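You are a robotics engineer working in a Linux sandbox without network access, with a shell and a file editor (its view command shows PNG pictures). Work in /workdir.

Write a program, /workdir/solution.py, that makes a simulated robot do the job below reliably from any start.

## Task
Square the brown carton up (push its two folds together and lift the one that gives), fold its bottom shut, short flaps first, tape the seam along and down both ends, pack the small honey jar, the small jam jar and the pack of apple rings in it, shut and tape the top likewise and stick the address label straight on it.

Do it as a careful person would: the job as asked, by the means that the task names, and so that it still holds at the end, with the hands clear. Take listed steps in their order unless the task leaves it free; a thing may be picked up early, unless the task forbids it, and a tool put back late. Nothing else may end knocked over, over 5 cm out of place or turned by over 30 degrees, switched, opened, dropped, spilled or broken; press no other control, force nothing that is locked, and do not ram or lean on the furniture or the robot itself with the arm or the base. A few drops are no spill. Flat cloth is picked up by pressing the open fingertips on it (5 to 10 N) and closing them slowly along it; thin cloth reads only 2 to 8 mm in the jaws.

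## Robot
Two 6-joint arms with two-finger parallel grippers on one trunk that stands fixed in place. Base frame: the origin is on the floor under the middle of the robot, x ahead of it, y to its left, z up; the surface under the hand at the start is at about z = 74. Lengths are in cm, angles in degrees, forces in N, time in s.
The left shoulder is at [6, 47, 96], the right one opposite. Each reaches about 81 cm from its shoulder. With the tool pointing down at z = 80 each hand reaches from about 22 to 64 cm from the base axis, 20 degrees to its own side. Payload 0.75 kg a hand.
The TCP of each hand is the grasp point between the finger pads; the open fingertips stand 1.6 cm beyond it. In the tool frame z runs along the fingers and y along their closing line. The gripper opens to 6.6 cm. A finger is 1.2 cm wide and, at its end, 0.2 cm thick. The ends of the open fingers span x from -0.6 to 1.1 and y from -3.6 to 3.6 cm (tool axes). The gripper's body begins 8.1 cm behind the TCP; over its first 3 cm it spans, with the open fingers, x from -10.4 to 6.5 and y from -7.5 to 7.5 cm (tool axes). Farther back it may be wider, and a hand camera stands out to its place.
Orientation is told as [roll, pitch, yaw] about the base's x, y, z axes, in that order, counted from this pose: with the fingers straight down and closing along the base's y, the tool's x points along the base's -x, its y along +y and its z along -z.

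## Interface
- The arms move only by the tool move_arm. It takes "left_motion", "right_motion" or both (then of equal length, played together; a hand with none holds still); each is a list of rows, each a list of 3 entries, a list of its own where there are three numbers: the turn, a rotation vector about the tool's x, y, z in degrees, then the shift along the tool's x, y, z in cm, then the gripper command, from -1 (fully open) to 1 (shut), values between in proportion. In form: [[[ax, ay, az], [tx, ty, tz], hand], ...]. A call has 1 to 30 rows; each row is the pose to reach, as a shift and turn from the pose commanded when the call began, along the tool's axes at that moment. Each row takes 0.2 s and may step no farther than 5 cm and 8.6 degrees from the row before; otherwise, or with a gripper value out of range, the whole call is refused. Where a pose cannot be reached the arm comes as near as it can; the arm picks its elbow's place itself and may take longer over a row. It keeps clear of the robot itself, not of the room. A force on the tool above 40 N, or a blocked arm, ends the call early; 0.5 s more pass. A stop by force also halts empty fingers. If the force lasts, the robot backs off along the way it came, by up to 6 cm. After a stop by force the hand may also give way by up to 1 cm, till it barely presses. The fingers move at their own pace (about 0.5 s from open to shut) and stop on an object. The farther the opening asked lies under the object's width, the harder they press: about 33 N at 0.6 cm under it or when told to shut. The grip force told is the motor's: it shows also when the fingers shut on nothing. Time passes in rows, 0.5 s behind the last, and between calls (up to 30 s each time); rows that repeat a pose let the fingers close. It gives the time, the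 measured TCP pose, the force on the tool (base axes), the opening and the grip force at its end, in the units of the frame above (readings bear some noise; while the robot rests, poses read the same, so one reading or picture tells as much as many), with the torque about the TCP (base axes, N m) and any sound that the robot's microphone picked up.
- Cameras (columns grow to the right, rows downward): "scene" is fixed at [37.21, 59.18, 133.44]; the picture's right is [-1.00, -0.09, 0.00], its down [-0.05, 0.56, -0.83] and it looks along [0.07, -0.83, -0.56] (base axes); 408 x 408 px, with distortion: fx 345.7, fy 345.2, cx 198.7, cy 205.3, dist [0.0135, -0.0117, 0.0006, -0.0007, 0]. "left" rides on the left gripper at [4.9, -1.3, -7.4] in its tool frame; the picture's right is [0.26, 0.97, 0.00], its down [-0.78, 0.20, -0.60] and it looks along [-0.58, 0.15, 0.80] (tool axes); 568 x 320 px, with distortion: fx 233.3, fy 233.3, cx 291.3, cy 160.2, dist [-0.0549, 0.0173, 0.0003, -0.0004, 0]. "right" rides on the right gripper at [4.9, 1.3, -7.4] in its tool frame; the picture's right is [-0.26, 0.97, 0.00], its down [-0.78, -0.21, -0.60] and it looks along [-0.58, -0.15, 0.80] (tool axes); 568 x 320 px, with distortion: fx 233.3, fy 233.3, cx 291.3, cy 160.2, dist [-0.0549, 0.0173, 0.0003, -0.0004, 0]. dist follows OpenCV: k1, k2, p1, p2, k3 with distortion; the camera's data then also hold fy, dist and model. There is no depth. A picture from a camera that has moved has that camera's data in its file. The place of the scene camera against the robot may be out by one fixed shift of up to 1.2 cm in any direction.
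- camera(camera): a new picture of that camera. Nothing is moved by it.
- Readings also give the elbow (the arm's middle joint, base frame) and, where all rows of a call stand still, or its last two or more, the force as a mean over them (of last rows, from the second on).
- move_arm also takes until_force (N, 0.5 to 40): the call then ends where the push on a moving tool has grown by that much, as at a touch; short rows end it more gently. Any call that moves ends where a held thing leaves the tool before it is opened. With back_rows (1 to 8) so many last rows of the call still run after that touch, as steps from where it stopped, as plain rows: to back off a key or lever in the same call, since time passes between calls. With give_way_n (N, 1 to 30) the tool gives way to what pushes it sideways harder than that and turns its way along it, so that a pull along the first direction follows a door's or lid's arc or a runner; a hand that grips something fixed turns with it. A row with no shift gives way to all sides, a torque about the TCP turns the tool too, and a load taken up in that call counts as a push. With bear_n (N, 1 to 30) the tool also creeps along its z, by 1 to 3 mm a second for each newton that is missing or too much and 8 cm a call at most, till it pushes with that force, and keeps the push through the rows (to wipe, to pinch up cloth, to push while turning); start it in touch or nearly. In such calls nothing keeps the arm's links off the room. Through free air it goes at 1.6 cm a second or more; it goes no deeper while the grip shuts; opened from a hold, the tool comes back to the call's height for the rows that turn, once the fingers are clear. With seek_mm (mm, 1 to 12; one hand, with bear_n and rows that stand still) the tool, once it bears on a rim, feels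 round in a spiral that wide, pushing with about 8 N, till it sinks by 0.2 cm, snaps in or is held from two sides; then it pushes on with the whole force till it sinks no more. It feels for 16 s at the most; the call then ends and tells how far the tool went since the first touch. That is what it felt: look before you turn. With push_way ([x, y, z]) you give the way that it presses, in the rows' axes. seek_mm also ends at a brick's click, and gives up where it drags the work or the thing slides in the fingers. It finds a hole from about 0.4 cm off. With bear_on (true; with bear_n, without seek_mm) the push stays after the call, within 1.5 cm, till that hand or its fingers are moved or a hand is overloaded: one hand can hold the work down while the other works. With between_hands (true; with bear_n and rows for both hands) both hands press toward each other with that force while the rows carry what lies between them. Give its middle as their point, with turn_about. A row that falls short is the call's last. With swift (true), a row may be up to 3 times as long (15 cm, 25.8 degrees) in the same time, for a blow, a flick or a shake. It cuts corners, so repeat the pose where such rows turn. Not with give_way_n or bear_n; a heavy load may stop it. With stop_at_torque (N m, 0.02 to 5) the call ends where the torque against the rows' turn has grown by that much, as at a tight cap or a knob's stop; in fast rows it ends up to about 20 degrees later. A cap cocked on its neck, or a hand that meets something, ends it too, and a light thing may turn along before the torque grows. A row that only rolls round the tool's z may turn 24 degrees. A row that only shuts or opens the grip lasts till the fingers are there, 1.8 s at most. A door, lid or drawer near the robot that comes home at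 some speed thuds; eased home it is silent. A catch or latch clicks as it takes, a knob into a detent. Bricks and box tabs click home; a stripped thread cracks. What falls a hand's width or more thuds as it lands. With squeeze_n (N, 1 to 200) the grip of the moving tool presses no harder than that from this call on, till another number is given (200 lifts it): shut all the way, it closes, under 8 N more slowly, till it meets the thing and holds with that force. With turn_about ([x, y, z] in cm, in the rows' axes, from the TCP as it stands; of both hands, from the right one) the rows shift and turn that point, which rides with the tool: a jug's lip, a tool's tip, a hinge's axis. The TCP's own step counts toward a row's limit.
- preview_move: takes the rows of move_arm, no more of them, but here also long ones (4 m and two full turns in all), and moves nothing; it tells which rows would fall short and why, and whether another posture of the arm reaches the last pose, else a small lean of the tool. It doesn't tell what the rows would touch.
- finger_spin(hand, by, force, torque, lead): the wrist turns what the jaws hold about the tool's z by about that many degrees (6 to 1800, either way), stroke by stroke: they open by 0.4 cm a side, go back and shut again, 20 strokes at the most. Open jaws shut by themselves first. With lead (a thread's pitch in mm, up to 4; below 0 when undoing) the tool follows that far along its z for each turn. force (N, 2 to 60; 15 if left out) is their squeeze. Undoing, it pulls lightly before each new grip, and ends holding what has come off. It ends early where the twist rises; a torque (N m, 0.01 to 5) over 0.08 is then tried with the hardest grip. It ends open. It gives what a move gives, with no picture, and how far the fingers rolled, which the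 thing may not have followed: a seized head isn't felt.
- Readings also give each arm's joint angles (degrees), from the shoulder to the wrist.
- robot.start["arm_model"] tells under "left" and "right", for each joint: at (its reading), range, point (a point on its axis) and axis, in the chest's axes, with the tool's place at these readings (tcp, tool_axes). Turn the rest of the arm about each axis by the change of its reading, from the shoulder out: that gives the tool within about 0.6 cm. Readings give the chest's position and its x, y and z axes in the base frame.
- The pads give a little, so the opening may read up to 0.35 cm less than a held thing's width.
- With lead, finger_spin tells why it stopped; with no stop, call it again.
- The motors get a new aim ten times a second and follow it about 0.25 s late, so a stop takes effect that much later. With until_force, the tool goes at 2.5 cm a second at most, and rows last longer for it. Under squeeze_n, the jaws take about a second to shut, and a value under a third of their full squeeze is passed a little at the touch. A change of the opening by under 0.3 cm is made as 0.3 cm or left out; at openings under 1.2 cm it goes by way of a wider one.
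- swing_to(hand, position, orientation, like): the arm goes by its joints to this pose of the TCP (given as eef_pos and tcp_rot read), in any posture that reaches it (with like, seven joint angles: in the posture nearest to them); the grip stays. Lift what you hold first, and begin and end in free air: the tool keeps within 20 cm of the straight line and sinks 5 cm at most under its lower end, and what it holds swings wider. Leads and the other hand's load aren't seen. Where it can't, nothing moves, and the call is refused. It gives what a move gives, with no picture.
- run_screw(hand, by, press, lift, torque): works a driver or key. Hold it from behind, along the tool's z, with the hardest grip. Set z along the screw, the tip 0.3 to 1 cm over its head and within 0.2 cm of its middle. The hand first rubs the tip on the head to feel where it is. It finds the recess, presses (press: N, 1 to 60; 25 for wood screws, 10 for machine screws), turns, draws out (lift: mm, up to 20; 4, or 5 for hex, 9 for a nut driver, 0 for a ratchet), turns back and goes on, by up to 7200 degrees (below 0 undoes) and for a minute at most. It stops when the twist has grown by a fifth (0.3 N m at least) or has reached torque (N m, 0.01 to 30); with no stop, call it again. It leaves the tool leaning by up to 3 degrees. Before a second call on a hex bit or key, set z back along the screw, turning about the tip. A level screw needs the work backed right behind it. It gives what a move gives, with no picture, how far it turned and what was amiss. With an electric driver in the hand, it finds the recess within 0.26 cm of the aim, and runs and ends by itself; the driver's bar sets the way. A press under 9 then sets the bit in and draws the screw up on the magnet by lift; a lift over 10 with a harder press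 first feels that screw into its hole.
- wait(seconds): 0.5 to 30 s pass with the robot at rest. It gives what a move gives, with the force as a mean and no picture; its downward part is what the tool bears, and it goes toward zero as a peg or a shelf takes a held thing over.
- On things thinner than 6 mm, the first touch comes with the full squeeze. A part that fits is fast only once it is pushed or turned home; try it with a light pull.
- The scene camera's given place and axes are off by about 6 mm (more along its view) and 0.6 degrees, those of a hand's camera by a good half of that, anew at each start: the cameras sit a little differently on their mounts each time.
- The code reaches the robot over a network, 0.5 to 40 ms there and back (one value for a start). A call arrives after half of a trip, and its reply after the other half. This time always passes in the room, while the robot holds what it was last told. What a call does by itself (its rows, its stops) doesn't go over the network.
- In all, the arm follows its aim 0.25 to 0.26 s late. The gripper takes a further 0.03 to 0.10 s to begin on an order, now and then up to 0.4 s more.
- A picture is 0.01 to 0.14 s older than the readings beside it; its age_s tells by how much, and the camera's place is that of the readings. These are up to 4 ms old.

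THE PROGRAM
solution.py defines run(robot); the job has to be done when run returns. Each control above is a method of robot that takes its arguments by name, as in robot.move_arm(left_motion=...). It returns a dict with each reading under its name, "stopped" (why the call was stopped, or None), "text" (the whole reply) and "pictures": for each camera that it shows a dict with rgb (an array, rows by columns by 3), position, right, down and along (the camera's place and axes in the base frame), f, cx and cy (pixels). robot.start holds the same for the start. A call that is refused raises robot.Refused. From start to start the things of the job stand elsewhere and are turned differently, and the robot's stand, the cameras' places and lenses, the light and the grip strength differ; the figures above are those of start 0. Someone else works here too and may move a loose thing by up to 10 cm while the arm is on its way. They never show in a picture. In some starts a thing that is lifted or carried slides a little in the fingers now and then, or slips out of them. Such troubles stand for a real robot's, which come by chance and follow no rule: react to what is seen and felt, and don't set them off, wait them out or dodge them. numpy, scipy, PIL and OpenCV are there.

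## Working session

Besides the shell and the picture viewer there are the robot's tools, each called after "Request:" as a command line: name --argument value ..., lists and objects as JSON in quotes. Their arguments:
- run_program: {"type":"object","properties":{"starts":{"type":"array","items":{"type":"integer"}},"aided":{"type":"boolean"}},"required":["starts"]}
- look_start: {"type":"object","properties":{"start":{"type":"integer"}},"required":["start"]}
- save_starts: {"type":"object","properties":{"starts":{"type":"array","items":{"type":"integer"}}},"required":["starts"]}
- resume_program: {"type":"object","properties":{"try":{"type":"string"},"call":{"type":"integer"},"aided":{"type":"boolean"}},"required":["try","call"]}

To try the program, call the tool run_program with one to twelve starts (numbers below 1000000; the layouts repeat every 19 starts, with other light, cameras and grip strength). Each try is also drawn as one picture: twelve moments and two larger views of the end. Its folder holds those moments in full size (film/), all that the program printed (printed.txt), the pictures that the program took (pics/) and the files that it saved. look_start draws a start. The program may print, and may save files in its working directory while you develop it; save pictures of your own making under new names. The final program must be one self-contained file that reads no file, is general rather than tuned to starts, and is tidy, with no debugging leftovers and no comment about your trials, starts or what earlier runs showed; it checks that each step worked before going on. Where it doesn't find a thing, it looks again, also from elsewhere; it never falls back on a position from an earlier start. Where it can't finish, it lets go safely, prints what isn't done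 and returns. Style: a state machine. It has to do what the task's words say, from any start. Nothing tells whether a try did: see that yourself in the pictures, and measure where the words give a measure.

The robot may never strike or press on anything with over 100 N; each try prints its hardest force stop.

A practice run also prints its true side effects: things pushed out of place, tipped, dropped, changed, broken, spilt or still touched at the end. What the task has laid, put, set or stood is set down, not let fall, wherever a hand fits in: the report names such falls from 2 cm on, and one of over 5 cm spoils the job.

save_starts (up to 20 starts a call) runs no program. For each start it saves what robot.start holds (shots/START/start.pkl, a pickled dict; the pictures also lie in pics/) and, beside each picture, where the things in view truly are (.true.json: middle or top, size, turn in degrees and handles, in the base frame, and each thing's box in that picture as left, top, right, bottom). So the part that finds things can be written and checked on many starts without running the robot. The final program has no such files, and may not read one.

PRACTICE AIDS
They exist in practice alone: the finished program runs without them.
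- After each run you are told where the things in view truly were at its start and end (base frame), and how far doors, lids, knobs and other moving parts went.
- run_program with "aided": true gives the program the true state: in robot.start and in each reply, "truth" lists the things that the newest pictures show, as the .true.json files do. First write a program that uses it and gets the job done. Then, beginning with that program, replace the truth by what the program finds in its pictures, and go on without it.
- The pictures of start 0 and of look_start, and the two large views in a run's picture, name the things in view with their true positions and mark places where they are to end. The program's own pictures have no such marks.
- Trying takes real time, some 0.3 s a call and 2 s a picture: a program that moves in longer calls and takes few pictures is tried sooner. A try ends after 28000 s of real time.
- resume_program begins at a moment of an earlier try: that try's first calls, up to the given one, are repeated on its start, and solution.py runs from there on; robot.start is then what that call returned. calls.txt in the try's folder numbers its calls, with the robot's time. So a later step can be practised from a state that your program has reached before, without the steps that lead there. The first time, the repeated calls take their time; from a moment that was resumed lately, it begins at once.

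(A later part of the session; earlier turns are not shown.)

```bash
cd /workdir; cat dev/src/c_vision.py dev/src/d_things.py
```

```text
# ---------------------------------------------------------------- vision

def ramp(value, zero, one):
    return np.clip((value - zero) / (one - zero), 0, 1)


def camera_pose(data):
    left, _, right = np.linalg.svd(np.column_stack([data["right"], data["down"], data["along"]]))
    return pose(data["position"], left @ right)


class Picture:
    """An undistorted picture, with a map for each of the colours that the things have."""

    def __init__(self, eye, data, white=None):
        self.eye = eye
        self.K = np.array([[data["f"], 0, data["cx"]], [0, data.get("fy", data["f"]), data["cy"]], [0, 0, 1]])
        rgb = np.asarray(data["rgb"], np.float32)
        self.size = rgb.shape[1::-1]
        lens = np.asarray(data.get("dist", np.zeros(5)), float)
        u, v = cv2.initUndistortRectifyMap(self.K, lens, None, self.K, self.size, cv2.CV_32FC1)
        self.rgb = cv2.GaussianBlur(cv2.remap(rgb, u, v, cv2.INTER_LINEAR, borderMode=cv2.BORDER_REPLICATE), (0, 0), 0.7)
        self.told = self.pose = camera_pose(data)
        self.reading = None
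        self.white = self.table_colour(white)
        self.maps = self.colour_maps()

    def table_colour(self, known):
        """The pale table gives the white balance; without enough of it in view only the exposure is renewed."""
        pixels, seen = self.project(grid(np.arange(30, 62), np.arange(-50, 40), [TABLE]))
        found = self.sample(self.rgb, pixels[seen][None])[0] if seen.any() else np.zeros((0, 3))
        if known is None:
            found = found[found.max(1) < 252]
            return np.median(found[found.min(1) >= 0.85 * np.percentile(found.min(1), 85)], axis=0)
        tint = known / known.mean()
        found = found / tint
        pale = found.mean(1)[(np.ptp(found, axis=1) < 0.12 * found.mean(1)) & (found.mean(1) > 70)]
        return tint * (np.percentile(pale, 65) if len(pale) > 40 else np.percentile(self.rgb, 95))

    def colour_maps(self):
        light = np.log(self.rgb / self.white + 0.02)
        red, yellow = light[..., 0] - light[..., 1], light[..., 1] - light[..., 2]
        level = np.exp(light).max(2)
        vivid = np.hypot(red, yellow)
        hue = np.degrees(np.arctan2(yellow, red))
        lit = ramp(level, 0.10, 0.18)
        dark = np.maximum(1 - lit, ramp(level, 0.50, 0.40) * ramp(vivid, 0.24, 0.16))
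        warm = lit * ramp(hue, 20, 32) * ramp(hue, 82, 72)
        maps = {
            "dark": dark,
            "slate": ramp(level, 0.68, 0.55) * np.maximum(dark, ramp(yellow, 0.08, 0.0) * ramp(vivid, 0.4, 0.3)),
            "card": warm * ramp(vivid, 0.17, 0.32),
            "orange": warm * ramp(vivid, 0.40, 0.60),
            "red": lit * ramp(red, 0.30, 0.50) * ramp(hue, 30, 18),
            "yellow": lit * ramp(yellow, 0.45, 0.70) * ramp(hue, 62, 70) * ramp(hue, 100, 92),
            "green": lit * ramp(red, -0.08, -0.20) * ramp(yellow, 0.10, 0.30),
            "blue": lit * ramp(red, -0.10, -0.25) * ramp(yellow, -0.10, -0.22),
            "cream": ramp(level, 0.45, 0.6) * ramp(yellow, 0.08, 0.15) * ramp(yellow, 0.5, 0.4) * ramp(red, 0.10, 0.05),
            "pale": ramp(level, 0.40, 0.55) * ramp(vivid, 0.28, 0.16),
        }
        maps["paper"] = maps["pale"]
        return {name: values.astype(np.float32) for name, values in maps.items()}

    def project(self, points, camera=None):
        """Pixels of the points, and which of them lie in the picture."""
        local = apply(inverse(self.pose if camera is None else camera), points)
        pixels = local[..., :2] / np.maximum(local[..., 2:], 0.1) * self.K[[0, 1], [0, 1]] + self.K[:2, 2]
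        return pixels, (local[..., 2] > 1) & (pixels > 3).all(-1) & (pixels < vec(*self.size) - 4).all(-1)

    def rays(self, pixels):
        flat = (pixels - self.K[:2, 2]) / self.K[[0, 1], [0, 1]]
        return np.column_stack([flat, np.ones(len(flat))]) @ self.pose[:3, :3].T

    @staticmethod
    def sample(image, pixels):
        pixels = np.clip(pixels, -9, 9999).astype(np.float32)
        return cv2.remap(image, pixels[..., 0], pixels[..., 1], cv2.INTER_LINEAR, borderMode=cv2.BORDER_REPLICATE)


class Prism:
    """A convex part of a thing: an outline drawn out along z, with sample points on its edges."""

    def __init__(self, outline, low, high, colour, spacing=0.6):
        self.colour = colour
        outline = np.asarray(outline, float)
        lower, upper = [np.column_stack([outline, np.full(len(outline), z)]) for z in (low, high)]
        sides = np.cross(np.roll(lower, -1, 0) - lower, Z)
        self.normals = np.vstack([sides / np.linalg.norm(sides, axis=1)[:, None], Z, -Z])
        self.offsets = np.r_[(self.normals[:-2] * lower).sum(1), high, -low]
        points, tangents = [], []
        for a, b in zip(np.vstack([lower, upper, lower]), np.vstack([np.roll(lower, -1, 0), np.roll(upper, -1, 0), upper])):
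            count = round(np.linalg.norm(b - a) / spacing + 0.1 * (len(outline) > 4))
            if count > 1 or len(outline) > 4:
                count = max(count, 1)
                points += [a + (b - a) * (i + 0.5) / count for i in range(count)]
                tangents += [unit(b - a)] * count
        self.points, self.tangents = np.array(points), np.array(tangents)

    def depth(self, place, origin, rays):
        """How far along each ray the part begins; infinite where the ray misses it."""
        normals = self.normals @ place[:3, :3].T
        room = self.offsets + normals @ (place[:3, 3] - origin)
        slope = rays @ normals.T
        with np.errstate(divide="ignore", invalid="ignore"):
            reach = room / slope
        enter = np.where(slope < 0, reach, 0).max(1)
        leave = np.where(slope > 0, reach, np.inf).min(1)
        return np.where(enter < leave, enter, np.inf)


def block(xs, ys, zs, colour, spacing=0.6):
    return Prism([(xs[0], ys[0]), (xs[1], ys[0]), (xs[1], ys[1]), (xs[0], ys[1])], *zs, colour, spacing)


def drum(x, y, radius, zs, colour):
    return Prism([(x + radius * cos(a), y + radius * sin(a)) for a in range(0, 360, 12)], *zs, colour)


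def outline_points(picture, parts, places):
    """The edge samples at which this picture should show one colour of the thing ending.

    Returns for each its part, its place on that part, its pixel and the outward normal there.
    """
    owner = np.concatenate([np.full(len(part.points), i) for i, part in enumerate(parts)])
    local = np.vstack([part.points for part in parts])
    world = np.vstack([apply(M, part.points) for part, M in zip(parts, places)])
    along = np.vstack([part.tangents @ M[:3, :3].T for part, M in zip(parts, places)])
    pixels, seen = picture.project(world)
    way = picture.project(world + 0.05 * along)[0] - pixels
    length = np.linalg.norm(way, axis=1)
    own = apply(inverse(picture.pose), world)[:, 2]
    seen &= length > 0.2 * 0.05 * picture.K[0, 0] / np.maximum(own, 1)
    owner, local, pixels, own = owner[seen], local[seen], pixels[seen], own[seen]
    normal = (way[seen] / length[seen, None]) @ vec([0, 1], [-1, 0])
    colours = np.array([part.colour for part in parts] + [""])

    def front(offset):
        rays = picture.rays(pixels + offset)
        depths = np.array([part.depth(M, picture.pose[:3, 3], rays) for part, M in zip(parts, places)])
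        return np.where(np.isfinite(depths.min(0)), depths.argmin(0), -1), depths.min(0)

    (a, depth_a), (b, depth_b) = front(-0.3 * normal), front(0.3 * normal)
    flip = (b == owner) & (a != owner)
    normal[flip] *= -1
    inner, outer = np.where(flip, b, a), np.where(flip, a, b)
    keep = (inner == owner) & (colours[outer] != colours[inner]) & (np.minimum(depth_a, depth_b) > own - 1.2)
    keep &= (colours[owner] != "hidden") & (colours[outer] != "hidden")
    return owner[keep], local[keep], pixels[keep], normal[keep]


def match_edges(picture, colour, pixels, normals, reach):
    """Along each normal: where the colour ends, how clearly it does, and whether that spot is open to view."""
    steps = np.arange(-reach - 4, reach + 4.1, 0.5)
    lines = pixels[:, None] + normals[:, None] * steps[:, None]
    rgb = np.log(picture.sample(picture.rgb, lines) + 20)
    change = np.zeros(lines.shape[:2])
    change[:, 1:-1] = np.linalg.norm(rgb[:, 2:] - rgb[:, :-2], axis=2)
    dark = picture.sample(picture.maps["dark"], lines)
    outside = (lines < 1).any(2) | (lines > vec(*picture.size) - 2).any(2)

    def side(values, way):
        return np.mean([np.roll(values, -way * k, 1) for k in (3, 4, 5, 6)], axis=0)

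    own = picture.sample(picture.maps[colour], lines)
    score = (side(own, -1) - side(own, 1)) * (0.7 + 0.3 * np.minimum(change / 0.08, 1))
    if colour in ("pale", "paper", "cream"):
        light = picture.sample(np.maximum(picture.maps["pale"], picture.maps[colour]), lines)
        score = np.maximum(score, side(light, -1) * np.minimum(change / 0.08, 0.8))
    blocked = outside * 1.0 if colour in ("paper", "slate") else np.maximum(dark, outside)
    free = 1 - np.maximum(side(blocked, 1), side(blocked, -1))
    score = score * free * (abs(steps) <= reach)
    best = (score * (1 - 0.3 * (steps / reach) ** 2)).argmax(1)
    rows = np.arange(len(best))[:, None]
    near = np.clip(best[:, None] + np.arange(-3, 4), 0, len(steps) - 1)
    weight = np.maximum(change[rows, near] - 0.6 * change[rows, near].max(1, keepdims=True), 1e-9)
    offset = (weight * steps[near]).sum(1) / weight.sum(1)
    return offset, np.minimum(score[rows[:, 0], best], 1), free[:, len(steps) // 2] > 0.7


def find_edges(picture, parts, places, reach):
    owner, local, pixels, normals = outline_points(picture, parts, places)
    offset, clarity, open_view = np.zeros(len(owner)), np.zeros(len(owner)), np.zeros(len(owner), bool)
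    for colour in {parts[i].colour for i in owner}:
        chosen = np.array([parts[i].colour == colour for i in owner])
        offset[chosen], clarity[chosen], open_view[chosen] = match_edges(picture, colour, pixels[chosen], normals[chosen], reach)
    return dict(owner=owner, local=local, normals=normals, target=pixels + normals * offset[:, None],
                offset=offset, clarity=clarity, open_view=open_view)


def fit(parts, model, start, spread, pictures, cameras=None, reaches=(14, 9, 6, 4, 3, 3)):
    """Bring a model's outline onto the pictures.

    model(x) gives the parts' poses and cameras(x) those of the pictures; start and spread are the prior
    for x. Returns x, its uncertainty and, for each picture, how many of the outline's samples were found
    and how many were open to view.
    """
    x, prior = np.array(start, float), np.diag(1 / np.square(spread))
    cameras = cameras or (lambda x: [picture.pose for picture in pictures])

    def misses(x, edges):
        places, out = np.array(model(x)), []
        for picture, camera, e in zip(pictures, cameras(x), edges):
            M = places[e["owner"]]
            world = np.einsum("nij,nj->ni", M[:, :3, :3], e["local"]) + M[:, :3, 3]
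            out.append(((picture.project(world, camera)[0] - e["target"]) * e["normals"]).sum(1))
        return np.concatenate(out)

    def look(reach):
        for picture, camera in zip(pictures, cameras(x)):
            picture.pose = camera
        return [find_edges(picture, parts, model(x), reach) for picture in pictures]

    for reach in reaches:
        edges = look(reach)
        trust = ramp(np.concatenate([e["clarity"] for e in edges]), 0.25, 0.6)
        miss = misses(x, edges)
        slopes = np.column_stack([(misses(x + 0.01 * d, edges) - miss) / 0.01 for d in np.eye(len(x))])
        step = np.zeros(len(x))
        for scale in np.maximum(vec(1, 0.6, 0.35, 0.25) * reach, 0.8):
            weight = trust / (1 + ((miss + slopes @ step) / scale) ** 2) ** 2 / max(2.0, reach / 2) ** 2
            information = slopes.T @ (slopes * weight[:, None]) + prior
            step = -np.linalg.solve(information, slopes.T @ (weight * miss) + prior @ (x - start))
        x += step
    support = [(((e["clarity"] > 0.3) & (abs(e["offset"]) < 2)).sum(), e["open_view"].sum()) for e in look(3)]
    return x, np.sqrt(np.diag(np.linalg.inv(information))), np.array(support)


def likeness(picture, parts, places, shifts):
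    """How well the picture's colours suit a thing, from -1 to 1, for each of some small shifts of it."""
    corners = np.vstack([apply(M, part.points) for part, M in zip(parts, places)])
    pixels, seen = picture.project(corners)
    own = apply(inverse(picture.pose), corners)[:, 2]
    if seen.mean() < 0.2 or own.min() < 3:
        return np.zeros(len(shifts))
    low, high = pixels.min(0), pixels.max(0)
    columns, rows = np.linspace(low - (high - low) * 0.12, high + (high - low) * 0.12, 22).T
    rays = picture.rays(grid(columns, rows, [0])[:, :2])
    depths = np.array([part.depth(M, picture.pose[:3, 3], rays) for part, M in zip(parts, places)])
    hit = np.isfinite(depths.min(0))
    colours = np.where(hit, np.array([part.colour for part in parts])[depths.argmin(0)], "")
    points = picture.pose[:3, 3] + rays * np.where(hit, depths.min(0), own.mean())[:, None]
    pixels, seen = picture.project(points + shifts[:, None])
    dark, scores, weights = picture.sample(picture.maps["dark"], pixels), [], []
    for colour in set(colours) - {"", "hidden"}:
        inside = colours == colour
        ring = (cv2.dilate(inside.reshape(22, 22).astype(np.uint8), np.ones((5, 5))).ravel() > 0) & ~hit
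        value = picture.sample(picture.maps[colour], pixels) * seen
        against = np.maximum(1 - value - dark, 0) * seen
        scores.append((value - 0.3 * against)[:, inside].mean(1) - (value[:, ring].mean(1) if ring.any() else 0))
        weights.append(np.sqrt(inside.sum()))
    return np.average(scores, axis=0, weights=weights) if scores else np.zeros(len(shifts))


def search(parts, model, zone, yaws, pictures, count=3):
    """The few unlike places (x, y, yaw) in a zone of the table at which the pictures best show a thing."""
    shifts = grid(np.arange(-4.5, 5, 1.5), np.arange(-4.5, 5, 1.5), [0])
    tiles = grid(*(np.arange(low + 5, high + 4, 10.5) for low, high in zone), yaws)
    scores = [sum(likeness(picture, parts, model(tile), shifts) for picture in pictures) for tile in tiles]
    scores, places, found = np.ravel(scores), (tiles[:, None] + shifts).reshape(-1, 3), []
    while len(found) < count and scores.max() > -99:
        found.append(places[scores.argmax()])
        scores[(np.linalg.norm(places[:, :2] - found[-1][:2], axis=1) < 4) & (abs(wrap(places[:, 2] - found[-1][2])) < 25)] = -99
    return found


class Eyes:
    """Takes pictures, and knows what the joints' readings and the cameras' told places are off by."""

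    JOINTS, BASE, MOUNT = (0.8, 0.7, 0.7, 3, 1.8, 3), (0.8, 0.8, 0.3, 0.4, 0.4, 0.01), (0.3, 0.3, 0.8, 0.4, 0.4, 0.4)
    SPREAD = vec(JOINTS, BASE, MOUNT, JOINTS, BASE, MOUNT, (1.2, 1.2, 1.8, 0.9, 0.9, 0.9))

    def __init__(self, rig):
        self.rig, self.arms = rig, rig.arms
        self.errors = np.zeros(self.SPREAD.shape)
        self.white = {}
        self.mount = {hand: inverse(rig.arms[hand].told) @ camera_pose(rig.robot.start["pictures"][hand]) for hand in HANDS}

    def take(self, eye):
        if eye in self.arms:
            self.rig.wait(0.5)
        picture = Picture(eye, self.rig.robot.camera(camera=eye)["pictures"][eye], self.white.get(eye))
        self.white.setdefault(eye, picture.white)
        if eye in self.arms:
            picture.reading = self.arms[eye].refined(picture.told @ inverse(self.mount[eye]), self.arms[eye].reading)
            picture.mount = inverse(self.arms[eye].as_told(picture.reading)) @ picture.told
        picture.pose = self.camera(picture, self.errors)
        return picture

    def camera(self, picture, errors):
        if picture.eye == "scene":
            return picture.told @ twist(errors[6])
        arm = self.arms[picture.eye]
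        joints, base, mount = errors[3 * HANDS.index(picture.eye):][:3]
        return arm.chain(picture.reading + joints, pose(arm.shoulder) @ twist(base))[0] @ picture.mount @ twist(mount)

    def calibrate(self, parts, model, place, pictures):
        """Find the errors from pictures of one thing. Returns its place and the pictures' support."""
        x, _, support = fit(parts, lambda x: model(x[:3]), np.r_[place, 0 * self.SPREAD.ravel()], np.r_[3, 3, 5, self.SPREAD.ravel()],
                            pictures, lambda x: [self.camera(picture, x[3:].reshape(-1, 6)) for picture in pictures],
                            (30, 24, 18, 12, 8, 5, 4, 3, 3))
        self.errors = x[3:].reshape(-1, 6)
        for i, arm in enumerate(self.arms.values()):
            arm.offset, arm.base = self.errors[3 * i], pose(arm.shoulder) @ twist(self.errors[3 * i + 1])
            arm.goal = arm.tool
        return x[:3], support

    def viewpoint(self, hand, target, offset, roll):
        """The tool pose whose camera sees the target above the fingertips, from the target plus the offset."""
        camera = pose(target + offset, aim(-offset, rz(roll) @ X) @ rx(-18))
        return camera @ inverse(self.mount[hand])




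# ---------------------------------------------------------------- the things

CARD = 0.35
FLAP = 7.15
HINGE = (4.8, 4.42)  # height of the long and of the short flaps' creases over the middle of the walls


def carton_parts():
    parts = []
    for i in range(4):
        half = (10.0, 7.0)[i % 2]
        parts.append(block((-half, half), (-HINGE[i % 2], HINGE[i % 2]), (-CARD, 0), "card", 0.8))
        parts += [block((-half + (0.05, 0.39)[i % 2], half - (0.05, 0.39)[i % 2]), (0, FLAP), (-CARD / 2, CARD / 2), "card", 0.8)] * 2
    return parts


CARTON = carton_parts()


def carton_places(M, corner, upper, lower):
    """Poses of the walls and flaps. M lies in the middle of the tube with y along it, corner is the
    angle between the walls, upper and lower are the angles of the flaps toward +y and -y."""
    c, s = cos(corner), sin(corner)
    places = []
    walls = [((-7 * c, 0, -7 * s), 0), ((10, 0, 0), corner), ((7 * c, 0, 7 * s), 180), ((-10, 0, 0), 180 + corner)]
    for i, (middle, turn) in enumerate(walls):
        wall = M @ pose(middle, ry(-turn))
        places += [wall, wall @ pose((0, HINGE[i % 2], -CARD / 2), rx(upper[i])),
                   wall @ pose((0, -HINGE[i % 2], -CARD / 2), rz(180) @ rx(lower[i]))]
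    return places


def lying_carton(place):
    """The carton on its front wall, from x, y and yaw of its middle when flat, and the angle of its corners."""
    corner = place[3] if len(place) > 3 else 2
    M = planar(*place[:3]) @ pose((7 * cos(corner) - 7, 0, CARD + 7 * sin(corner)))
    return carton_places(M, corner, [0] * 4, [0] * 4)


def standing_carton(place, shut_below):
    """The upright carton, from x, y, yaw and height of its rim, its corners' angle and its upper flaps' angles.

    These flaps come in the order +w, +u, -w, -u.
    """
    M = planar(*place[:4]) @ pose((0, 0, -HINGE[0]), rx(90))
    return carton_places(M, place[4], place[5:9], [90 * shut_below] * 4)


def carton_points(places):
    return np.vstack([apply(M, part.points[::3]) for part, M in zip(CARTON, places)])


def carton_solid(places):
    """A block around the whole carton."""
    points = apply(inverse(places[0]), carton_points(places))
    return places[0] @ pose((points.min(0) + points.max(0)) / 2), np.ptp(points, axis=0) / 2, 0


RIM_ON_FLAPS, RIM_ON_BOTTOM = TABLE + 16.75, TABLE + 9.9


class Thing:
    """A rigid thing on the table. Its place is x, y, yaw and the height of its foot."""

    def __init__(self, name, parts, solids, yaws, zone, quality, foot=TABLE):
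        self.name, self.parts, self.shapes, self.yaws, self.zone, self.foot = name, parts, solids, yaws, zone, foot
        self.quality = quality  # that a find must have to be believed

    def model(self, place):
        return [planar(*place) if len(place) > 3 else planar(*place, self.foot)] * len(self.parts)

    def solids(self, place):
        return [(planar(*place) @ pose(middle), vec(*half), radius) for middle, half, radius in self.shapes]


LEFT_ZONE, RIGHT_ZONE, WHOLE_TABLE = ((25, 66), (-10, 32)), ((33, 64), (-60, -28)), ((22, 74), (-62, 42))
JAR_SOLID = [((0, 0, 2.4), (0, 0, 2.4), 2.5), ((0, 0, 3.4), (1.8, 1.8, 3.4), 0)]

GUN = Thing("tape gun",
            [drum(3.4, 0.85, 5.4, (0.5, 5.3), "orange"), drum(3.4, 0.85, 3.7, (0.5, 5.45), "red"),
             block((-15.35, -3.2), (-2.85, -0.6), (1.5, 4.3), "red")],
            [((3.4, 0.85, 2.9), (2.2, 5.4, 2.9), 0), ((3.4, 0.85, 2.9), (5.4, 2.2, 2.9), 0), ((3.4, 0.85, 2.9), (4.2, 4.2, 2.9), 0),
             ((-9.3, -1.72, 2.2), (6.1, 1.2, 2.2), 0), ((11.2, -3.6, 2.9), (4.2, 2.7, 2.9), 0)],
            range(-50, 51, 10), RIGHT_ZONE, 100)
HONEY = Thing("honey jar", [drum(0, 0, 2.3, (5.5, 6.8), "yellow"), drum(0, 0, 2.45, (0, 5.2), "hidden")],
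              JAR_SOLID, [0], LEFT_ZONE, 20, TABLE + 0.8)
JAM = Thing("jam jar", [drum(0, 0, 2.3, (5.5, 6.8), "pale"), drum(0, 0, 2.4, (4.1, 5.2), "red"), drum(0, 0, 2.45, (0, 4.1), "hidden")],
            JAR_SOLID, [0], LEFT_ZONE, 20, TABLE + 0.8)
PACK = Thing("pack of apple rings", [block((-3.95, 3.95), (-2.25, 2.25), (0, 7), "cream", 0.4)]
             + [block(ends, (-2.24, 2.24), (0, 6.99), "green", 0.4) for ends in ((-4, -3.9), (3.9, 4))],
             [((0, 0, 3.5), (4, 2.25, 3.5), 0)], range(-90, 90, 15), LEFT_ZONE, 35, TABLE + 0.8)
BOARD = Thing("board", [block((-5, 5), (-10, 10), (0, 0.8), "blue"), block((-2.5, 2.5), (-9.6, 9.6), (0.8, 7.6), "hidden")],
              [((0, 0, 0.4), (5, 10, 0.4), 0)], range(-90, 90, 10), LEFT_ZONE, 45)
FEEDER = Thing("label feeder", [block((-3.2, 3.2), (-4.8, 4.8), (7.45, 7.5), "paper", 0.4), block((-6, 6), (-1.6, 9.4), (0, 7.2), "slate")],
               [((0, 3.5, 3.75), (6, 5.9, 3.75), 0), ((0, 0, 7.4), (3.2, 4.8, 0.2), 0)], range(-140, -39, 10), LEFT_ZONE, 25)
GOODS = (HONEY, JAM, PACK)
THINGS = (GUN, FEEDER, BOARD) + GOODS
```

```bash
cd /workdir; cat dev/src/e_poses.py dev/src/f_bench.py
```

```text
# ---------------------------------------------------------------- hand poses, in the carton's frame

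HALF_OPEN = 4.0


def leaning(lean, toward, camera):
    """Fingers down, then leaned to point toward a direction, with the hand's camera on a given side."""
    return aim(-Z * cos(lean) + toward * sin(lean), camera)


def flank(point, R, back, side=1):
    """The tool pose in which the fingers' narrow edge touches a point some way back from their tips."""
    return pose(point - R @ vec(side * (0.6 + 0.34 * back), 0, TIP - back), R)


def slid(corner, slide):
    """How far the carton has been let slide to the right by the time that it is open by an angle."""
    return slide * ramp(corner, 15, 90)


def fold_stop(corner, lean, slide):
    """The left hand as a stop for the fold that stays on the table."""
    lean = np.interp(corner, [15, 90], [lean, 48])
    R = leaning(lean, X, -X)
    return flank(vec(slid(corner, slide) - 16.8, 0, 0.15 + 1.2 * sin(lean)), R, 0, -1)


def fold_lift(corner, slide):
    """The right hand on the fold that rises."""
    fold = vec(slid(corner, slide) + 2.8 + 14 * cos(corner) + CARD * sin(corner), 0, 0.2 + 14.45 * sin(corner))
    R = leaning(np.interp(corner, [8, 30, 85], [26, 20, -25]), -X, X)
    return flank(fold, R, np.interp(corner, [5, 30], [0, 1.6]), -1)


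def flap_edge(hinge, out, angle):
    """The outer corner of a flap's free edge; out is the direction in which its wall faces."""
    return hinge + FLAP * (Z * cos(angle) - out * sin(angle)) + CARD * (out * cos(angle) + Z * sin(angle))


def short_hook(end, angle):
    """The shut right hand hooked over the short flap at an end (1 or -1)."""
    out, lean = X * end, np.interp(angle, [30, 100], [50, 0])
    slope = max(lean + 17, angle)
    point = flap_edge(out * 10 - Z * 0.38, out, angle) + 2.2 * (out * sin(slope) - Z * cos(slope)) + 0.2 * (out * cos(angle) + Z * sin(angle))
    return tip(point, leaning(lean, out, -Y))


def shorts_hold(height, u=-5.0):
    """The open right hand with a fingertip on each short flap."""
    R = leaning(18, -X, -Y)
    return tip(vec(u, -2.8, height) - 3.4 * R[:, 1] * np.sign(R[2, 1]), R)


def long_ramp(side, angle):
    """A shut hand lying across the long flap of a side (1 or -1) like a ramp that wedges it inward."""
    ahead = unit(vec(side, -side, 0))
    R = leaning(90 - np.interp(angle, [42, 58, 80], [0, 16, 32]), ahead, -Z - ahead)
    return flank(flap_edge(vec(-7.7, 7, 0) if side > 0 else vec(3.5, -7, 0), Y * side, angle), R, 2.2)


def longs_hold(angle):
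    """The left hand with a fingertip on each long flap, and its opening."""
    M = tip(vec(-6, 0, 5.1 * cos(angle) + CARD * sin(angle)), aim(X - 1.3 * Z, -Z))
    return M, min(2 * (7 - 5.1 * sin(angle) + CARD * cos(angle)) - 0.4, OPEN)


def side_hold(height, w=5.5):
    """The shut left hand on the top, beside the tape gun's track."""
    return tip(vec(-2, w, height), aim(unit(X - Y) - Z, -Z))


def corner_grip(end, pitch, away=0.0):
    """A half open hand astride an upright edge, in the frame of the point that the carton is turned about."""
    inward = end * unit(Y - X)
    return tip(end * vec(8.58, -5.58, 0) - inward * away, aim(inward * cos(pitch) - Z * sin(pitch), Z))


NOSE = vec(14.2, -5.1, 0)  # the gun's roller, in the frame of the gun's middle
GUN_GRIP = tip(vec(-4.4, -1.72, -0.9), aim(-Z, X))
GUN_POINTS = np.vstack([apply(pose((0, 0, -2.9)), part.points[::3]) for part in GUN.parts])


def gun_in_hand(hang):
    """The gun's pose in the tool frame, once it has swung down between the fingertips by an angle."""
    return about(vec(0, 0, 1.2), -Y, hang) @ inverse(GUN_GRIP)


def gun_at(u, z, tilt):
    """The gun with its roller over the seam; with no tilt it hangs straight down."""
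    R = np.column_stack([-Z, X, -Y]) @ rz(tilt)
    return pose(vec(u, 0, z) - R @ NOSE, R)


def grasp(top, yaw, lean, depth):
    """A hand that takes a thing from above, with its fingertips some way below the thing's top."""
    return pose(top, rz(yaw)) @ tip(-depth * Z, ry(lean) @ DOWN)


# For each of the goods: its height, its width in the jaws, the squeeze that it takes, and where it goes in the
# carton: u, w and yaw, the lean of the hand that holds it, and the tilt that keeps that hand off the flaps.
Good = collections.namedtuple("Good", "height width squeeze u w yaw lean tilt")
PACKING = {HONEY.name: Good(6.8, 4.7, 15, -4.6, 3.8, 0, -4, 11),
           JAM.name: Good(6.8, 4.7, 15, -3.7, -1.9, 8, 12, 10.5),
           PACK.name: Good(7.0, 4.5, 8, 3.9, 1.1, -7, 0, -8)}


def packed_grasp(good):
    """The right hand as it stands a thing on the carton's floor."""
    foot = pose((good.u, good.w, 2.4 * abs(sin(good.tilt)) - 9.05), rz(good.yaw + 90) @ rx(good.tilt))
    return foot @ grasp(good.height * Z, 0, good.lean, 2.2)


# The stages of a stroke with the tape gun: the roller's u and z, the gun's tilt, and the push along u and z.
TO_WALL = [(15, 3, -40, 0, 0), (13, -3.5, -62, 0, 0)]
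ON_WALL = [(11.5, -3.5, -62, 0, 0), (11.5, -3.5, -62, -6, 0)]
UP_WALL = [(11.5, -2, -68, -5, 4), (11.5, 0.5, -68, -5, 4)]
ONTO_TOP = [(10.3, 2.2, -45, -5, 1), (9.3, 1.7, -25, -4, -4), (7, 1.5, -10, -3, -7), (2, 1.5, -10, -3, -9)]
ALONG_TOP = [(-4, 1.5, 0, -2, -8), (-9.5, 1.5, 25, -1, -5), (-11, 1.2, 45, -1, -4), (-11.5, 0.3, 60, 2, -3)]
DOWN_WALL = [(-11.5, -2, 66, 4, -2), (-11.5, -4.5, 66, 4, -2)]
CUT = [(-10.35 - max(1.15, 2.3 * cos(tilt) - 1.3 * sin(tilt)), -5, tilt, 3, -2) for tilt in (55, 45, 35, 25)]
AWAY = [(-15, -5, 20, 0, 0), (-16, 8, 0, 0, 0)]
# ---------------------------------------------------------------- getting about and finding things

TABLE_TOP = (pose((40, 0, TABLE - 10)), vec(60, 100, 10), 0)
FURNITURE = [(pose((-10, 0, 60)), vec(25, 70, 23.5), 0),  # the robot's base
             (pose((70, -12, TABLE), ry(22)) @ pose((10, 0, 15)), vec(10, 36, 20), 0)]  # the placard behind the work
WORK_ZONE = vec(40, -16, 82)


def supported(support, least=25):
    """Whether enough of an outline was found where the model puts it."""
    found, open_view = np.sum(support, axis=0)
    return found >= least and found >= 0.55 * open_view


class Bench:
    """The robot together with what it knows of the things on the table."""

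    def __init__(self, robot):
        self.rig = Rig(robot)
        self.arms = self.rig.arms
        self.eyes = Eyes(self.rig)
        self.perches = {}
        self.places = {}  # of the things, by name
        self.flat = None  # the carton's place as long as it lies
        self.box = None  # and once it stands
        self.bottom_shut = False

    # ------------------------------------------------------------ room to move

    def solids(self, without=()):
        return FURNITURE + [solid for thing in THINGS if thing.name in self.places and thing not in without
                            for solid in thing.solids(self.places[thing.name])]

    def standing(self, place):
        return standing_carton(place, self.bottom_shut)

    def carton_solids(self):
        if self.box is not None:
            return [carton_solid(self.standing(self.box))]
        return [] if self.flat is None else [carton_solid(lying_carton(self.flat))]

    def room(self, hand, poses, solids, gap=OPEN):
        """The least room that a hand has at some poses; six degrees of reach count as a centimetre."""
        slack = min(self.arms[hand].slack(M) for M in poses) / 6
        return slack if slack < -1 else min(slack, clearance(np.vstack([apply(M, hand_points(gap)) for M in poses]), solids))

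    def travel(self, hand, way):
        other = self.arms[HANDS[hand == "left"]]
        M, joints, _ = other.chain(other.q)
        fore = pose((joints[2] + joints[3]) / 2, aim(joints[3] - joints[2], Z + X))
        body = [(M @ pose((-3, 0, -14)), vec(10, 7.5, 6.5), 1), (M @ pose((0, 0, -3)), vec(2, 4, 4.6), 1), (fore, vec(0, 0, 15), 5)]
        self.rig.travel(hand, way, [TABLE_TOP] + self.solids() + self.carton_solids() + body)

    def open_air(self, hand, M, floor=93):
        """Whether a pose is easy to take and well above everything on the table."""
        arm = self.arms[hand]
        q, points = arm.solve(M), apply(M, hand_points())
        return arm.margin(q) > 8 and q[4] > 20 and points[:, 2].min() > floor and 16 < points[:, 0].min() and points[:, 0].max() < 60

    def choose_perches(self, scene):
        """For each idle hand a pose from which it sees the work without hiding it from the scene camera."""
        zone = cv2.convexHull(scene.project(grid([26, 56], [-38, 0], [TABLE, 91]))[0].astype(np.float32))
        for hand, ys in (("left", (36, 44, 52)), ("right", (-28, -34))):
            arm, options = self.arms[hand], []
            for offset in grid([-20, -10, 0, 10], ys, [22, 30, 38, 46]):
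                for roll in heading(offset) + vec(40, 90, 140):
                    M = self.eyes.viewpoint(hand, WORK_ZONE, offset, roll)
                    if self.open_air(hand, M, 98):
                        q = arm.solve(M)
                        pixels = scene.project(np.vstack([arm.body(q), np.linspace(arm.shoulder, arm.chain(q)[1][2], 12)]))[0]
                        inside = vec(*(cv2.pointPolygonTest(zone, (float(u), float(v)), True) for u, v in pixels))
                        options.append((np.maximum(inside + 12, 0).mean() + np.linalg.norm(offset) / 20 + abs(q[[3, 5]]).sum() / 300, M))
            self.perches[hand] = min(options, key=lambda option: option[0])[1]

    def perched(self, hand):
        return np.all(vec(*distance(self.arms[hand].tool, self.perches[hand])) < (5, 12))

    def park(self, *hands):
        for hand in hands:
            if not self.perched(hand):
                self.travel(hand, [self.perches[hand]])
            if self.arms[hand].jaws != OPEN:
                self.rig.go(hand, jaws=OPEN, hold=1)

    # ------------------------------------------------------------ looking

    def look(self):
        """Pictures from the scene camera and from each hand that rests on its perch."""
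        return [self.eyes.take(eye) for eye in ["scene"] + [hand for hand in HANDS if self.perched(hand)]]

    def views(self, hand, target, count, reach=(34, 44), seed=0):
        """Pictures of a target from postures that differ as much as they can."""
        arm, chance, options = self.arms[hand], np.random.default_rng(seed), []
        floor = 93 if self.box is None else 102
        for _ in range(900):
            offset = rz(chance.uniform(0, 360)) @ ry(chance.uniform(0, 45)) @ Z * chance.uniform(*reach)
            M = self.eyes.viewpoint(hand, target, offset, chance.uniform(0, 360))
            if self.open_air(hand, M, floor):
                options.append((M, arm.solve(M) * (2, 1, 1, 1, 1.5, 0.4)))
        chosen = options[:1]
        while 0 < len(chosen) < count:
            chosen.append(max(options, key=lambda option: min(np.linalg.norm(option[1] - q) for _, q in chosen)))
        pictures = []
        for M, _ in sorted(chosen, key=lambda option: option[1][5]):
            self.travel(hand, [M])
            pictures.append(self.eyes.take(hand))
        return pictures

    def find_flat(self, pictures):
        """The place of the flat carton, or None."""
        options = [fit(CARTON, lying_carton, place, (3, 3, 8), pictures, reaches=(22, 14, 9, 6, 4, 3))
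                   for place in search(CARTON, lying_carton, ((30, 66), (-40, 10)), range(-150, -29, 10), pictures)]
        place, _, support = max(options, key=lambda option: option[2][:, 0].sum())
        return place if supported(support, 50) else None

    def find_carton(self, model, guess, spread, others=()):
        """The carton's place near a guess, or else anywhere around it; others are further shapes that it may have."""
        pictures = self.look()
        place, _, support = fit(CARTON, model, guess, spread, pictures)
        if support[:, 0].sum() < 0.7 * support[:, 1].sum():
            options = [(place, None, support)]
            for shape in [guess[3:], *others]:
                starts = search(CARTON, lambda p: model(np.r_[p, shape]), [(middle - 15, middle + 15) for middle in guess[:2]],
                                guess[2] + np.arange(-45, 46, 15), pictures, 2)
                options += [fit(CARTON, model, np.r_[start, shape], spread, pictures) for start in starts]
            place, _, support = max(options, key=lambda option: option[2][:, 0].sum())
        if not supported(support):
            raise Trouble("the carton is not found")
        return place

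    def find_lying(self):
        """Renew the place of the lying carton and return its frame."""
        self.flat = self.find_carton(lying_carton, self.flat, (2, 2, 5, 10), [[2], [45], [90]])
        return planar(*self.flat[:3])

    def find_standing(self):
        """Renew the place of the standing carton and return the frame of its rim."""
        guess = np.r_[self.box[:3], RIM_ON_BOTTOM if self.bottom_shut else RIM_ON_FLAPS, self.box[4:]]
        self.box = self.find_carton(self.standing, guess, (2, 2, 5, 0.15, 3, 10, 10, 10, 10))
        return planar(*self.box[:4])

    def refine(self, thing, place, pictures, spread=(1.5, 1.5, 10, 0.4), reaches=(9, 6, 4, 3, 3)):
        """The thing's place near the given one, and how well the pictures support it."""
        place, _, support = fit(thing.parts, thing.model, place, spread, pictures, reaches=reaches)
        alike = np.mean([likeness(picture, thing.parts, thing.model(place), np.zeros((1, 3))) for picture in pictures])
        return place, max(alike, 0) * support[:, 0].sum()

    def find_things(self, things, hand):
        """Look for things where they were last or where such things stand, then all over the table."""
        missing = list(things)
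        for attempt in range(3):
            known = [self.places[thing.name][:2] for thing in missing if thing.name in self.places]
            target = np.mean(known or np.transpose(missing[0].zone), axis=0)
            pictures = [self.eyes.take("scene")] + self.views(hand, vec(*target, 78), 4, (32 + 4 * attempt, 40 + 4 * attempt), attempt)
            for thing in list(missing):
                zone = [(middle - 15, middle + 15) for middle in self.places[thing.name][:2]] if thing.name in self.places else thing.zone
                starts = search(thing.parts, thing.model, WHOLE_TABLE if attempt == 2 else zone, thing.yaws, pictures)
                place, quality = max((self.refine(thing, np.r_[start, thing.foot], pictures) for start in starts), key=lambda option: option[1])
                if quality > thing.quality:
                    self.places[thing.name] = place
                    missing.remove(thing)
            self.park(hand)
            if not missing:
                return
        raise Trouble("not found: " + ", ".join(thing.name for thing in missing))

    def close_look(self, thing, hand):
        """Renew a thing's place from the hand that hovers over it. Returns by how much that moves it."""
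        before = self.places[thing.name]
        pictures = [self.eyes.take("scene"), self.eyes.take(hand)]
        place, quality = self.refine(thing, before, pictures, (1, 1, 5, 0.1), (14, 9, 6, 4, 3))
        if quality < thing.quality / 4:
            self.find_things([thing], hand)
            raise Trouble(f"the {thing.name} had to be looked for anew")
        self.places[thing.name] = place
        return planar(*place) @ inverse(planar(*before))

    def miss(self, hand):
        """Where a hand's fingertips are, from where they were sent."""
        arm = self.arms[hand]
        return apply(arm.tool, Z * TIP) - apply(arm.goal, Z * TIP)

    def grip(self, hand, squeeze, low, high):
        """Shut a hand on something whose width lies between low and high."""
        self.rig.go(hand, jaws=0, hold=6, squeeze_n=squeeze)
        self.check_grip(hand, low, high)

    def check_grip(self, hand, low, high):
        if not low <= self.arms[hand].gap <= high:
            raise Trouble(f"the {hand} hand reads {self.arms[hand].gap} cm, not {low} to {high}")
```

```bash
cd /workdir; sed -n 1,250p dev/src/g_job.py
```

```text
# ---------------------------------------------------------------- the job

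FLAT_EDGE = np.vstack([grid(np.linspace(-17, 17, 18), [-12, 12], [0.5]), grid([-17, 17], np.linspace(-12, 12, 13), [0.5])])


class Job(Bench):
    """The state machine. Each state is a method that returns the name of the next one."""

    def __init__(self, robot):
        super().__init__(robot)
        self.visits = collections.Counter()
        self.gun_held = gun_in_hand(55)
        self.packed = []

    def run(self):
        state = "survey"
        while state != "done":
            state = self.step(state)

    def step(self, state):
        self.visits[state] += 1
        return getattr(self, state)()

    # ------------------------------------------------------------ taking stock

    def survey(self):
        """Learn from views of the flat carton what the arms and cameras are off by."""
        self.choose_perches(self.eyes.take("scene"))
        self.park(*HANDS)
        pictures = self.look()
        place = next((place for place in (self.find_flat([picture]) for picture in pictures) if place is not None), None)
        if place is None:
            raise Trouble("the carton is not found")
        for hand in HANDS:
            pictures += self.views(hand, vec(*place[:2], TABLE), 8)
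            self.park(hand)
        pictures.append(self.eyes.take("scene"))
        place, support = self.eyes.calibrate(CARTON, lying_carton, place, pictures)
        if not supported(support) or not supported(support[-1:]):
            raise Trouble("the views of the carton do not agree")
        self.flat = np.r_[place, 2]
        return "take_stock"

    def take_stock(self):
        self.find_things([GUN], "right")
        self.find_things([FEEDER, BOARD, *GOODS], "left")
        return "align"

    # ------------------------------------------------------------ squaring the carton up

    def squaring_choices(self, C):
        """For the carton lying at C: the room for the right hand, then the best lean of the left one and the best slide."""
        solids = self.solids()
        yield self.room("right", [C @ fold_lift(2, 0), backed(shifted(C @ fold_lift(2, 0), C[:3, 0]), 4)], solids, HALF_OPEN), 0
        room, lean = max((min(self.room("left", [C @ fold_stop(2, lean, 0), shifted(C @ fold_stop(2, lean, 0), -0.7 * C[:3, 0])], solids, HALF_OPEN), 2)
                          - abs(lean - 20) / 40, lean) for lean in (15, 20, 25))
        yield room, lean
        overbent = apply(C, carton_points(lying_carton((0, 0, 0, 135))))
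        yield max((min(self.room("left", [C @ fold_stop(corner, lean, slide) for corner in (30, 45, 65, 85)], solids, HALF_OPEN),
                       self.room("right", [C @ fold_lift(corner, slide) for corner in (15, 30, 135)], solids, HALF_OPEN),
                       clearance(overbent + slide * C[:3, 0], solids), self.flap_pinch(C @ pose((slide - 7, 0, 0)))[0], 2) - abs(slide - 8) / 99,
                   slide) for slide in (4, 8, 12))

    def flap_pinch(self, T):
        """The room and the pose for taking the uppermost bottom flap of the tube that lies at T."""
        options = [T @ tip(vec(0, -6.7, 14.5), rz(turn) @ aim(Y, X)) for turn in (0, 15, 30)]
        return max(((min(self.room("right", [M, backed(M, 7)], self.solids(), 5.3), 2), M) for M in options), key=lambda option: option[0])

    def align(self):
        """Slide the flat carton to where both hands have room at its folds."""
        C = self.find_lying()
        here, solids = self.flat[:3], self.solids()
        now = min(clearance(apply(C, FLAT_EDGE), solids), 0.8)

        def rooms(place):
            yield apply(planar(*place), grid([-19], [-2, 2], [0]))[:, 0].min() - TABLE_EDGE + 1
            yield 2.5 + min(clearance(apply(planar(*(here + (place - here) * s)), FLAT_EDGE), solids) - now for s in (1, 0.7, 0.35)) * 5
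            yield from (room for room, _ in self.squaring_choices(planar(*place)))

        places = [here] + list(grid(np.arange(36, 55, 1.5), np.arange(-32, -4, 1.5), range(-120, -29, 6)))
        target, _ = best_of(places, lambda place: 0.02 * np.linalg.norm((place - here) * (1, 1, 0.3)) + 0.7 * (place is not here), rooms, 2)
        if target is here or self.flat[3] > 12 or self.visits["align"] > 4:
            return "square"
        contact = apply(C, (2, 0, 2 * CARD))
        ahead, D = unit((contact - self.arms["right"].shoulder) * (1, 1, 0)), planar(*target) @ inverse(C)
        options = [tip(contact + 0.6 * sin(lean) * Z, leaning(lean, ahead, -ahead)) for lean in (0, 12, 24)]
        M = max(options, key=lambda M: min(self.room("right", [M, D @ M], solids), 2))
        way = [planar(*(here + (target - here) * s)) @ inverse(C) @ M for s in np.linspace(0, 1, 5)]
        pull = way[-1][:3, 3] - M[:3, 3]
        self.travel("right", [backed(M, 9)] + way)
        self.rig.go("right", backed(M, 1.5))
        self.rig.go("right", M, -14 * Z, step=0.5)
        self.rig.go("right", way, -14 * Z + 5 * pull / max(np.linalg.norm(pull), 3), step=1, turn=3, hold=1)
        self.rig.go("right", [backed(way[-1], 1), backed(way[-1], 9)], 0)
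        self.flat = np.r_[target, 2]
        self.park("right")
        return "align"

    def square(self):
        """Push the folds together, lift the right one and bend the tube over so far that it springs back square."""
        C = self.find_lying()
        start, u = self.flat[3], C[:3, 0]
        if start > 82:
            return "stand_up"
        _, lean, slide = (choice for _, choice in self.squaring_choices(C))
        start = start if start > 8 else 2
        C = C @ pose((-slid(start, slide), 0, 0))
        stop, lift = (lambda corner: C @ fold_stop(corner, lean, slide)), (lambda corner: C @ fold_lift(corner, slide))
        ready = {"left": shifted(stop(start), -0.9 * u), "right": shifted(lift(start), 1.2 * u)}
        self.travel("left", [backed(ready["left"], 12), ready["left"], stop(85)])
        self.travel("right", [backed(ready["right"], 12), ready["right"], lift(45), lift(140)])
        self.rig.move({hand: (shifted(backed(M, 0.5), Z), 0, HALF_OPEN) for hand, M in ready.items()})
        self.rig.move({hand: (M, -2 * Z, None) for hand, M in ready.items()}, step=0.5, hold=1)
        self.rig.move({"left": (shifted(stop(start), 0.3 * u), 4 * u - 2 * Z, None), "right": (lift(start), -5 * u - Z, None)}, step=0.4, hold=1)
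        corners = [start] + [corner for corner in (5, 8, 12, 17, 24, 32, 45, 60, 75, 85) if corner > start + 2]
        pushes = np.interp(corners, [8, 17, 24, 32, 45, 75], [19 + 2 * self.visits["square"], 15, 11, 8, 6, 4])
        self.rig.move({"left": (None, pushes[0] * u / 2 - 2 * Z, None), "right": (None, -pushes[0] * u, None)}, hold=1)
        C = shifted(C, u * np.clip(self.miss("right") @ u, -2, 1))
        for part in (slice(0, 4), slice(4, -3), slice(-3, None)):
            stages = list(zip(corners, pushes))[part]
            if stages:
                self.rig.move({"left": ([shifted(stop(corner), 0.3 * u) for corner, _ in stages], [push * u / 2 - 3 * Z for _, push in stages], None),
                               "right": ([lift(corner) for corner, _ in stages], [-push * u - 5 * Z * ramp(corner, 30, 85) for corner, push in stages], None)},
                              step=0.4, hold=1)
                if abs(self.miss("right") @ u) > 2.5:
                    raise Trouble("the carton does not open")
        self.rig.go("right", lift(95), -3 * u - 8 * Z, step=0.5)
        self.rig.go("left", [backed(stop(85), 3), shifted(backed(stop(85), 4), 12 * Z), shifted(backed(stop(85), 8), 22 * Z)], 0)
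        self.rig.go("right", [lift(corner) for corner in (105, 120, 135, 143)], -2 * u - 8 * Z, step=0.5, hold=3)
        self.rig.go("right", [shifted(lift(corner), u + Z) for corner in (135, 120, 105, 90)] + [backed(lift(85), 12)], 0, step=1.5)
        self.flat = np.r_[self.flat[:2] + u[:2] * (slide - slid(start, slide)), self.flat[2], 88]
        self.park(*HANDS)
        return "square"

    def work_spot(self, rim):
        """Where the carton, with its rim at this height, is best folded and taped: x, y and yaw."""
        emptied = GOODS if rim == RIM_ON_BOTTOM else ()
        solids, beside_gun = self.solids(emptied), self.solids((GUN, *emptied))
        guns = [gun_at(*stage[:3]) for stage in TO_WALL[1:] + UP_WALL[1:] + DOWN_WALL[1:] + CUT[-1:] + AWAY]
        outline = carton_points(standing_carton((0, 0, 0, 0, 90, 0, 0, 0, 0), rim == RIM_ON_BOTTOM))

        def rooms(place):
            F = planar(*place, rim)
            yield clearance(apply(F, outline), self.solids()) - 1
            yield self.room("right", [F @ G @ inverse(self.gun_held) for G in guns], beside_gun, 2.3)
            yield clearance(np.vstack([apply(F @ G, GUN_POINTS) for G in guns]), beside_gun)
            yield self.room("left", [F @ M for M in (long_ramp(1, 0), long_ramp(1, 82), longs_hold(45)[0], longs_hold(90)[0], side_hold(0.6))], solids)
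            yield self.room("right", [F @ M for M in (short_hook(1, 0), short_hook(-1, 0), short_hook(-1, 104), long_ramp(-1, 0), long_ramp(-1, 82))], solids)
            if rim == RIM_ON_FLAPS:
                yield min(self.room(hand, [F @ pose((0, 0, -6)) @ corner_grip(end, 47, away) for away in (0, 4)], solids, 5)
                          for hand, end in zip(HANDS, (-1, 1)))

        places = grid(np.arange(36, 45), np.arange(-26, -7), range(-66, -33, 4))
        return best_of(places, lambda place: 0.03 * np.linalg.norm((place - (39, -17, -50)) * (1, 1, 0.3)), rooms, 2)

    def stand_up(self):
        """Take the tube by a bottom flap and stand it bottom up."""
        C, corner = planar(*self.flat[:3]), self.flat[3]
        _, M = self.flap_pinch(C @ pose((14 * cos(corner) - 7, 0, 14 * sin(corner) - 14)))
        middle = C @ pose((7 * cos(corner) - 7, 0, CARD + 7 * sin(corner)))
        spot, _ = self.work_spot(RIM_ON_FLAPS)
        start, held = vec(*middle[:2, 3], self.flat[2]), inverse(middle) @ M
        way = [planar(*(start + (spot - start) * (angle / 90) ** 2), TABLE + 2 + 7.4 * cos(angle) + 12 * sin(angle)) @ pose(R=rx(-angle)) @ held
               for angle in range(0, 91, 15)]
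        self.travel("right", [backed(M, 7.5), M] + way)
        self.rig.go("right", M, jaws=5.3, step=1.5)
        self.grip("right", 200, 0.05, 0.8)
        self.rig.go("right", way, step=1.5, turn=4)
        self.rig.go("right", shifted(way[-1], -2.1 * Z), step=0.5)
        self.box = np.r_[spot, RIM_ON_FLAPS, 180 - corner, np.zeros(4)]
        self.rig.go("right", jaws=4.5, hold=2)
        self.rig.go("right", shifted(way[-1], 7 * Z))
        self.park("right")
        return "fold_shorts"

    # ------------------------------------------------------------ shutting one side

    def fold_shorts(self):
        """Hook each short flap and bend it well over."""
        angles = np.linspace(0, 104, 18)
        for end in (1, -1):
            F = self.find_standing()
            way = [F @ short_hook(end, angle) for angle in angles]
            self.travel("right", [shifted(way[0], 6 * Z)] + way[::6])
            self.rig.go("right", shifted(way[0], Z), jaws=0, hold=1)
            self.rig.go("right", way[0], -7 * Z, step=0.5)
            self.rig.go("right", way, [-Z * np.interp(angle, [10, 40], [7, 3]) - 2 * end * cos(angle) * F[:3, 0] for angle in angles], step=0.5)
            self.rig.wait(3)
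            self.rig.go("right", shifted(way[-1], 13 * Z), 0)
            self.box[7 - end] = 55
            self.park("right")
        return "fold_longs"

    def fold_longs(self):
        """Hold both short flaps down and wedge the long ones over them."""
        F = self.find_standing()
        self.travel("right", [F @ shorts_hold(12), F @ shorts_hold(0)])
        self.rig.go("right", F @ shorts_hold(5))
        self.rig.go("right", F @ shorts_hold(-0.1, -4.6), -5 * Z, step=0.5)
        for hand, side in zip(HANDS, (1, -1)):
            angles = np.linspace(0, 82, 21)
            way = [F @ long_ramp(side, angle) for angle in angles]
            back = -way[0][:3, 2]
            self.travel(hand, [shifted(way[0], 4 * back + 6 * Z)] + way[::5])
            self.rig.go(hand, shifted(way[0], 1.2 * Z), jaws=0, hold=1)
            self.rig.go(hand, way[0], -8 * Z, step=0.5)
            self.rig.go(hand, way, [-Z * np.interp(angle, [30, 70], [11, 6]) - 2 * side * cos(angle) * F[:3, 1] for angle in angles], step=0.5)
            if hand == "left":
                self.rig.go("right", [F @ shorts_hold(10, -3), F @ shorts_hold(14, 4)], 0)
            self.rig.wait(4)
            self.rig.go(hand, [shifted(way[i], 1.5 * Z) for i in (16, 12, 8)] + [shifted(way[8], 7 * back + 7 * Z)], 0, step=1.5)
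            self.box[[6, 8, 6 - side]] = 80, 80, 45
            self.park(*HANDS)
            F = self.find_standing()
        return "press_shut"

    def press_shut(self):
        """Press both long flaps flat with the left hand, which stays on them."""
        F = planar(*self.box[:4])
        angles = (45, 55, 65, 75, 90)
        way, openings = zip(*((F @ M, opening) for M, opening in map(longs_hold, angles)))
        self.travel("left", [shifted(way[0], 8 * Z), way[-1], F @ side_hold(0.6)])
        self.rig.go("left", shifted(way[0], 1.5 * Z))
        self.rig.go("left", way[0], -8 * Z, step=0.5)
        self.rig.go("left", way, [-Z * np.interp(angle, [45, 90], [9, 19]) for angle in angles], openings, step=0.4, hold=1)
        self.box[5:] = 90
        self.find_standing()
        return "take_gun"

    def grip_gun(self):
        """Grip the lying gun by its handle, close to the roll."""
        arm = self.arms["right"]

        def grip_pose():
            q = arm.solve(planar(*self.places[GUN.name]) @ pose(2.9 * Z) @ GUN_GRIP, None if self.perched("right") else arm.q)
            return arm.forward(np.r_[q[:5], np.clip(q[5] - arm.offset[5], -171, 171) + arm.offset[5]])

        self.park("right")
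        M = grip_pose()
        self.travel("right", [backed(M, 10), M])
        self.close_look(GUN, "right")
        M = grip_pose()
        self.rig.go("right", [backed(M, 6), M], jaws=4.6, step=1.5)
        self.grip("right", 200, 1.7, 2.9)
        return M

    def take_gun(self):
        """Lift the gun; it swings down between the fingertips until its handle rests against the hand."""
        M = self.gun_grip = self.grip_gun()
        ahead = M[:3, 0]
```

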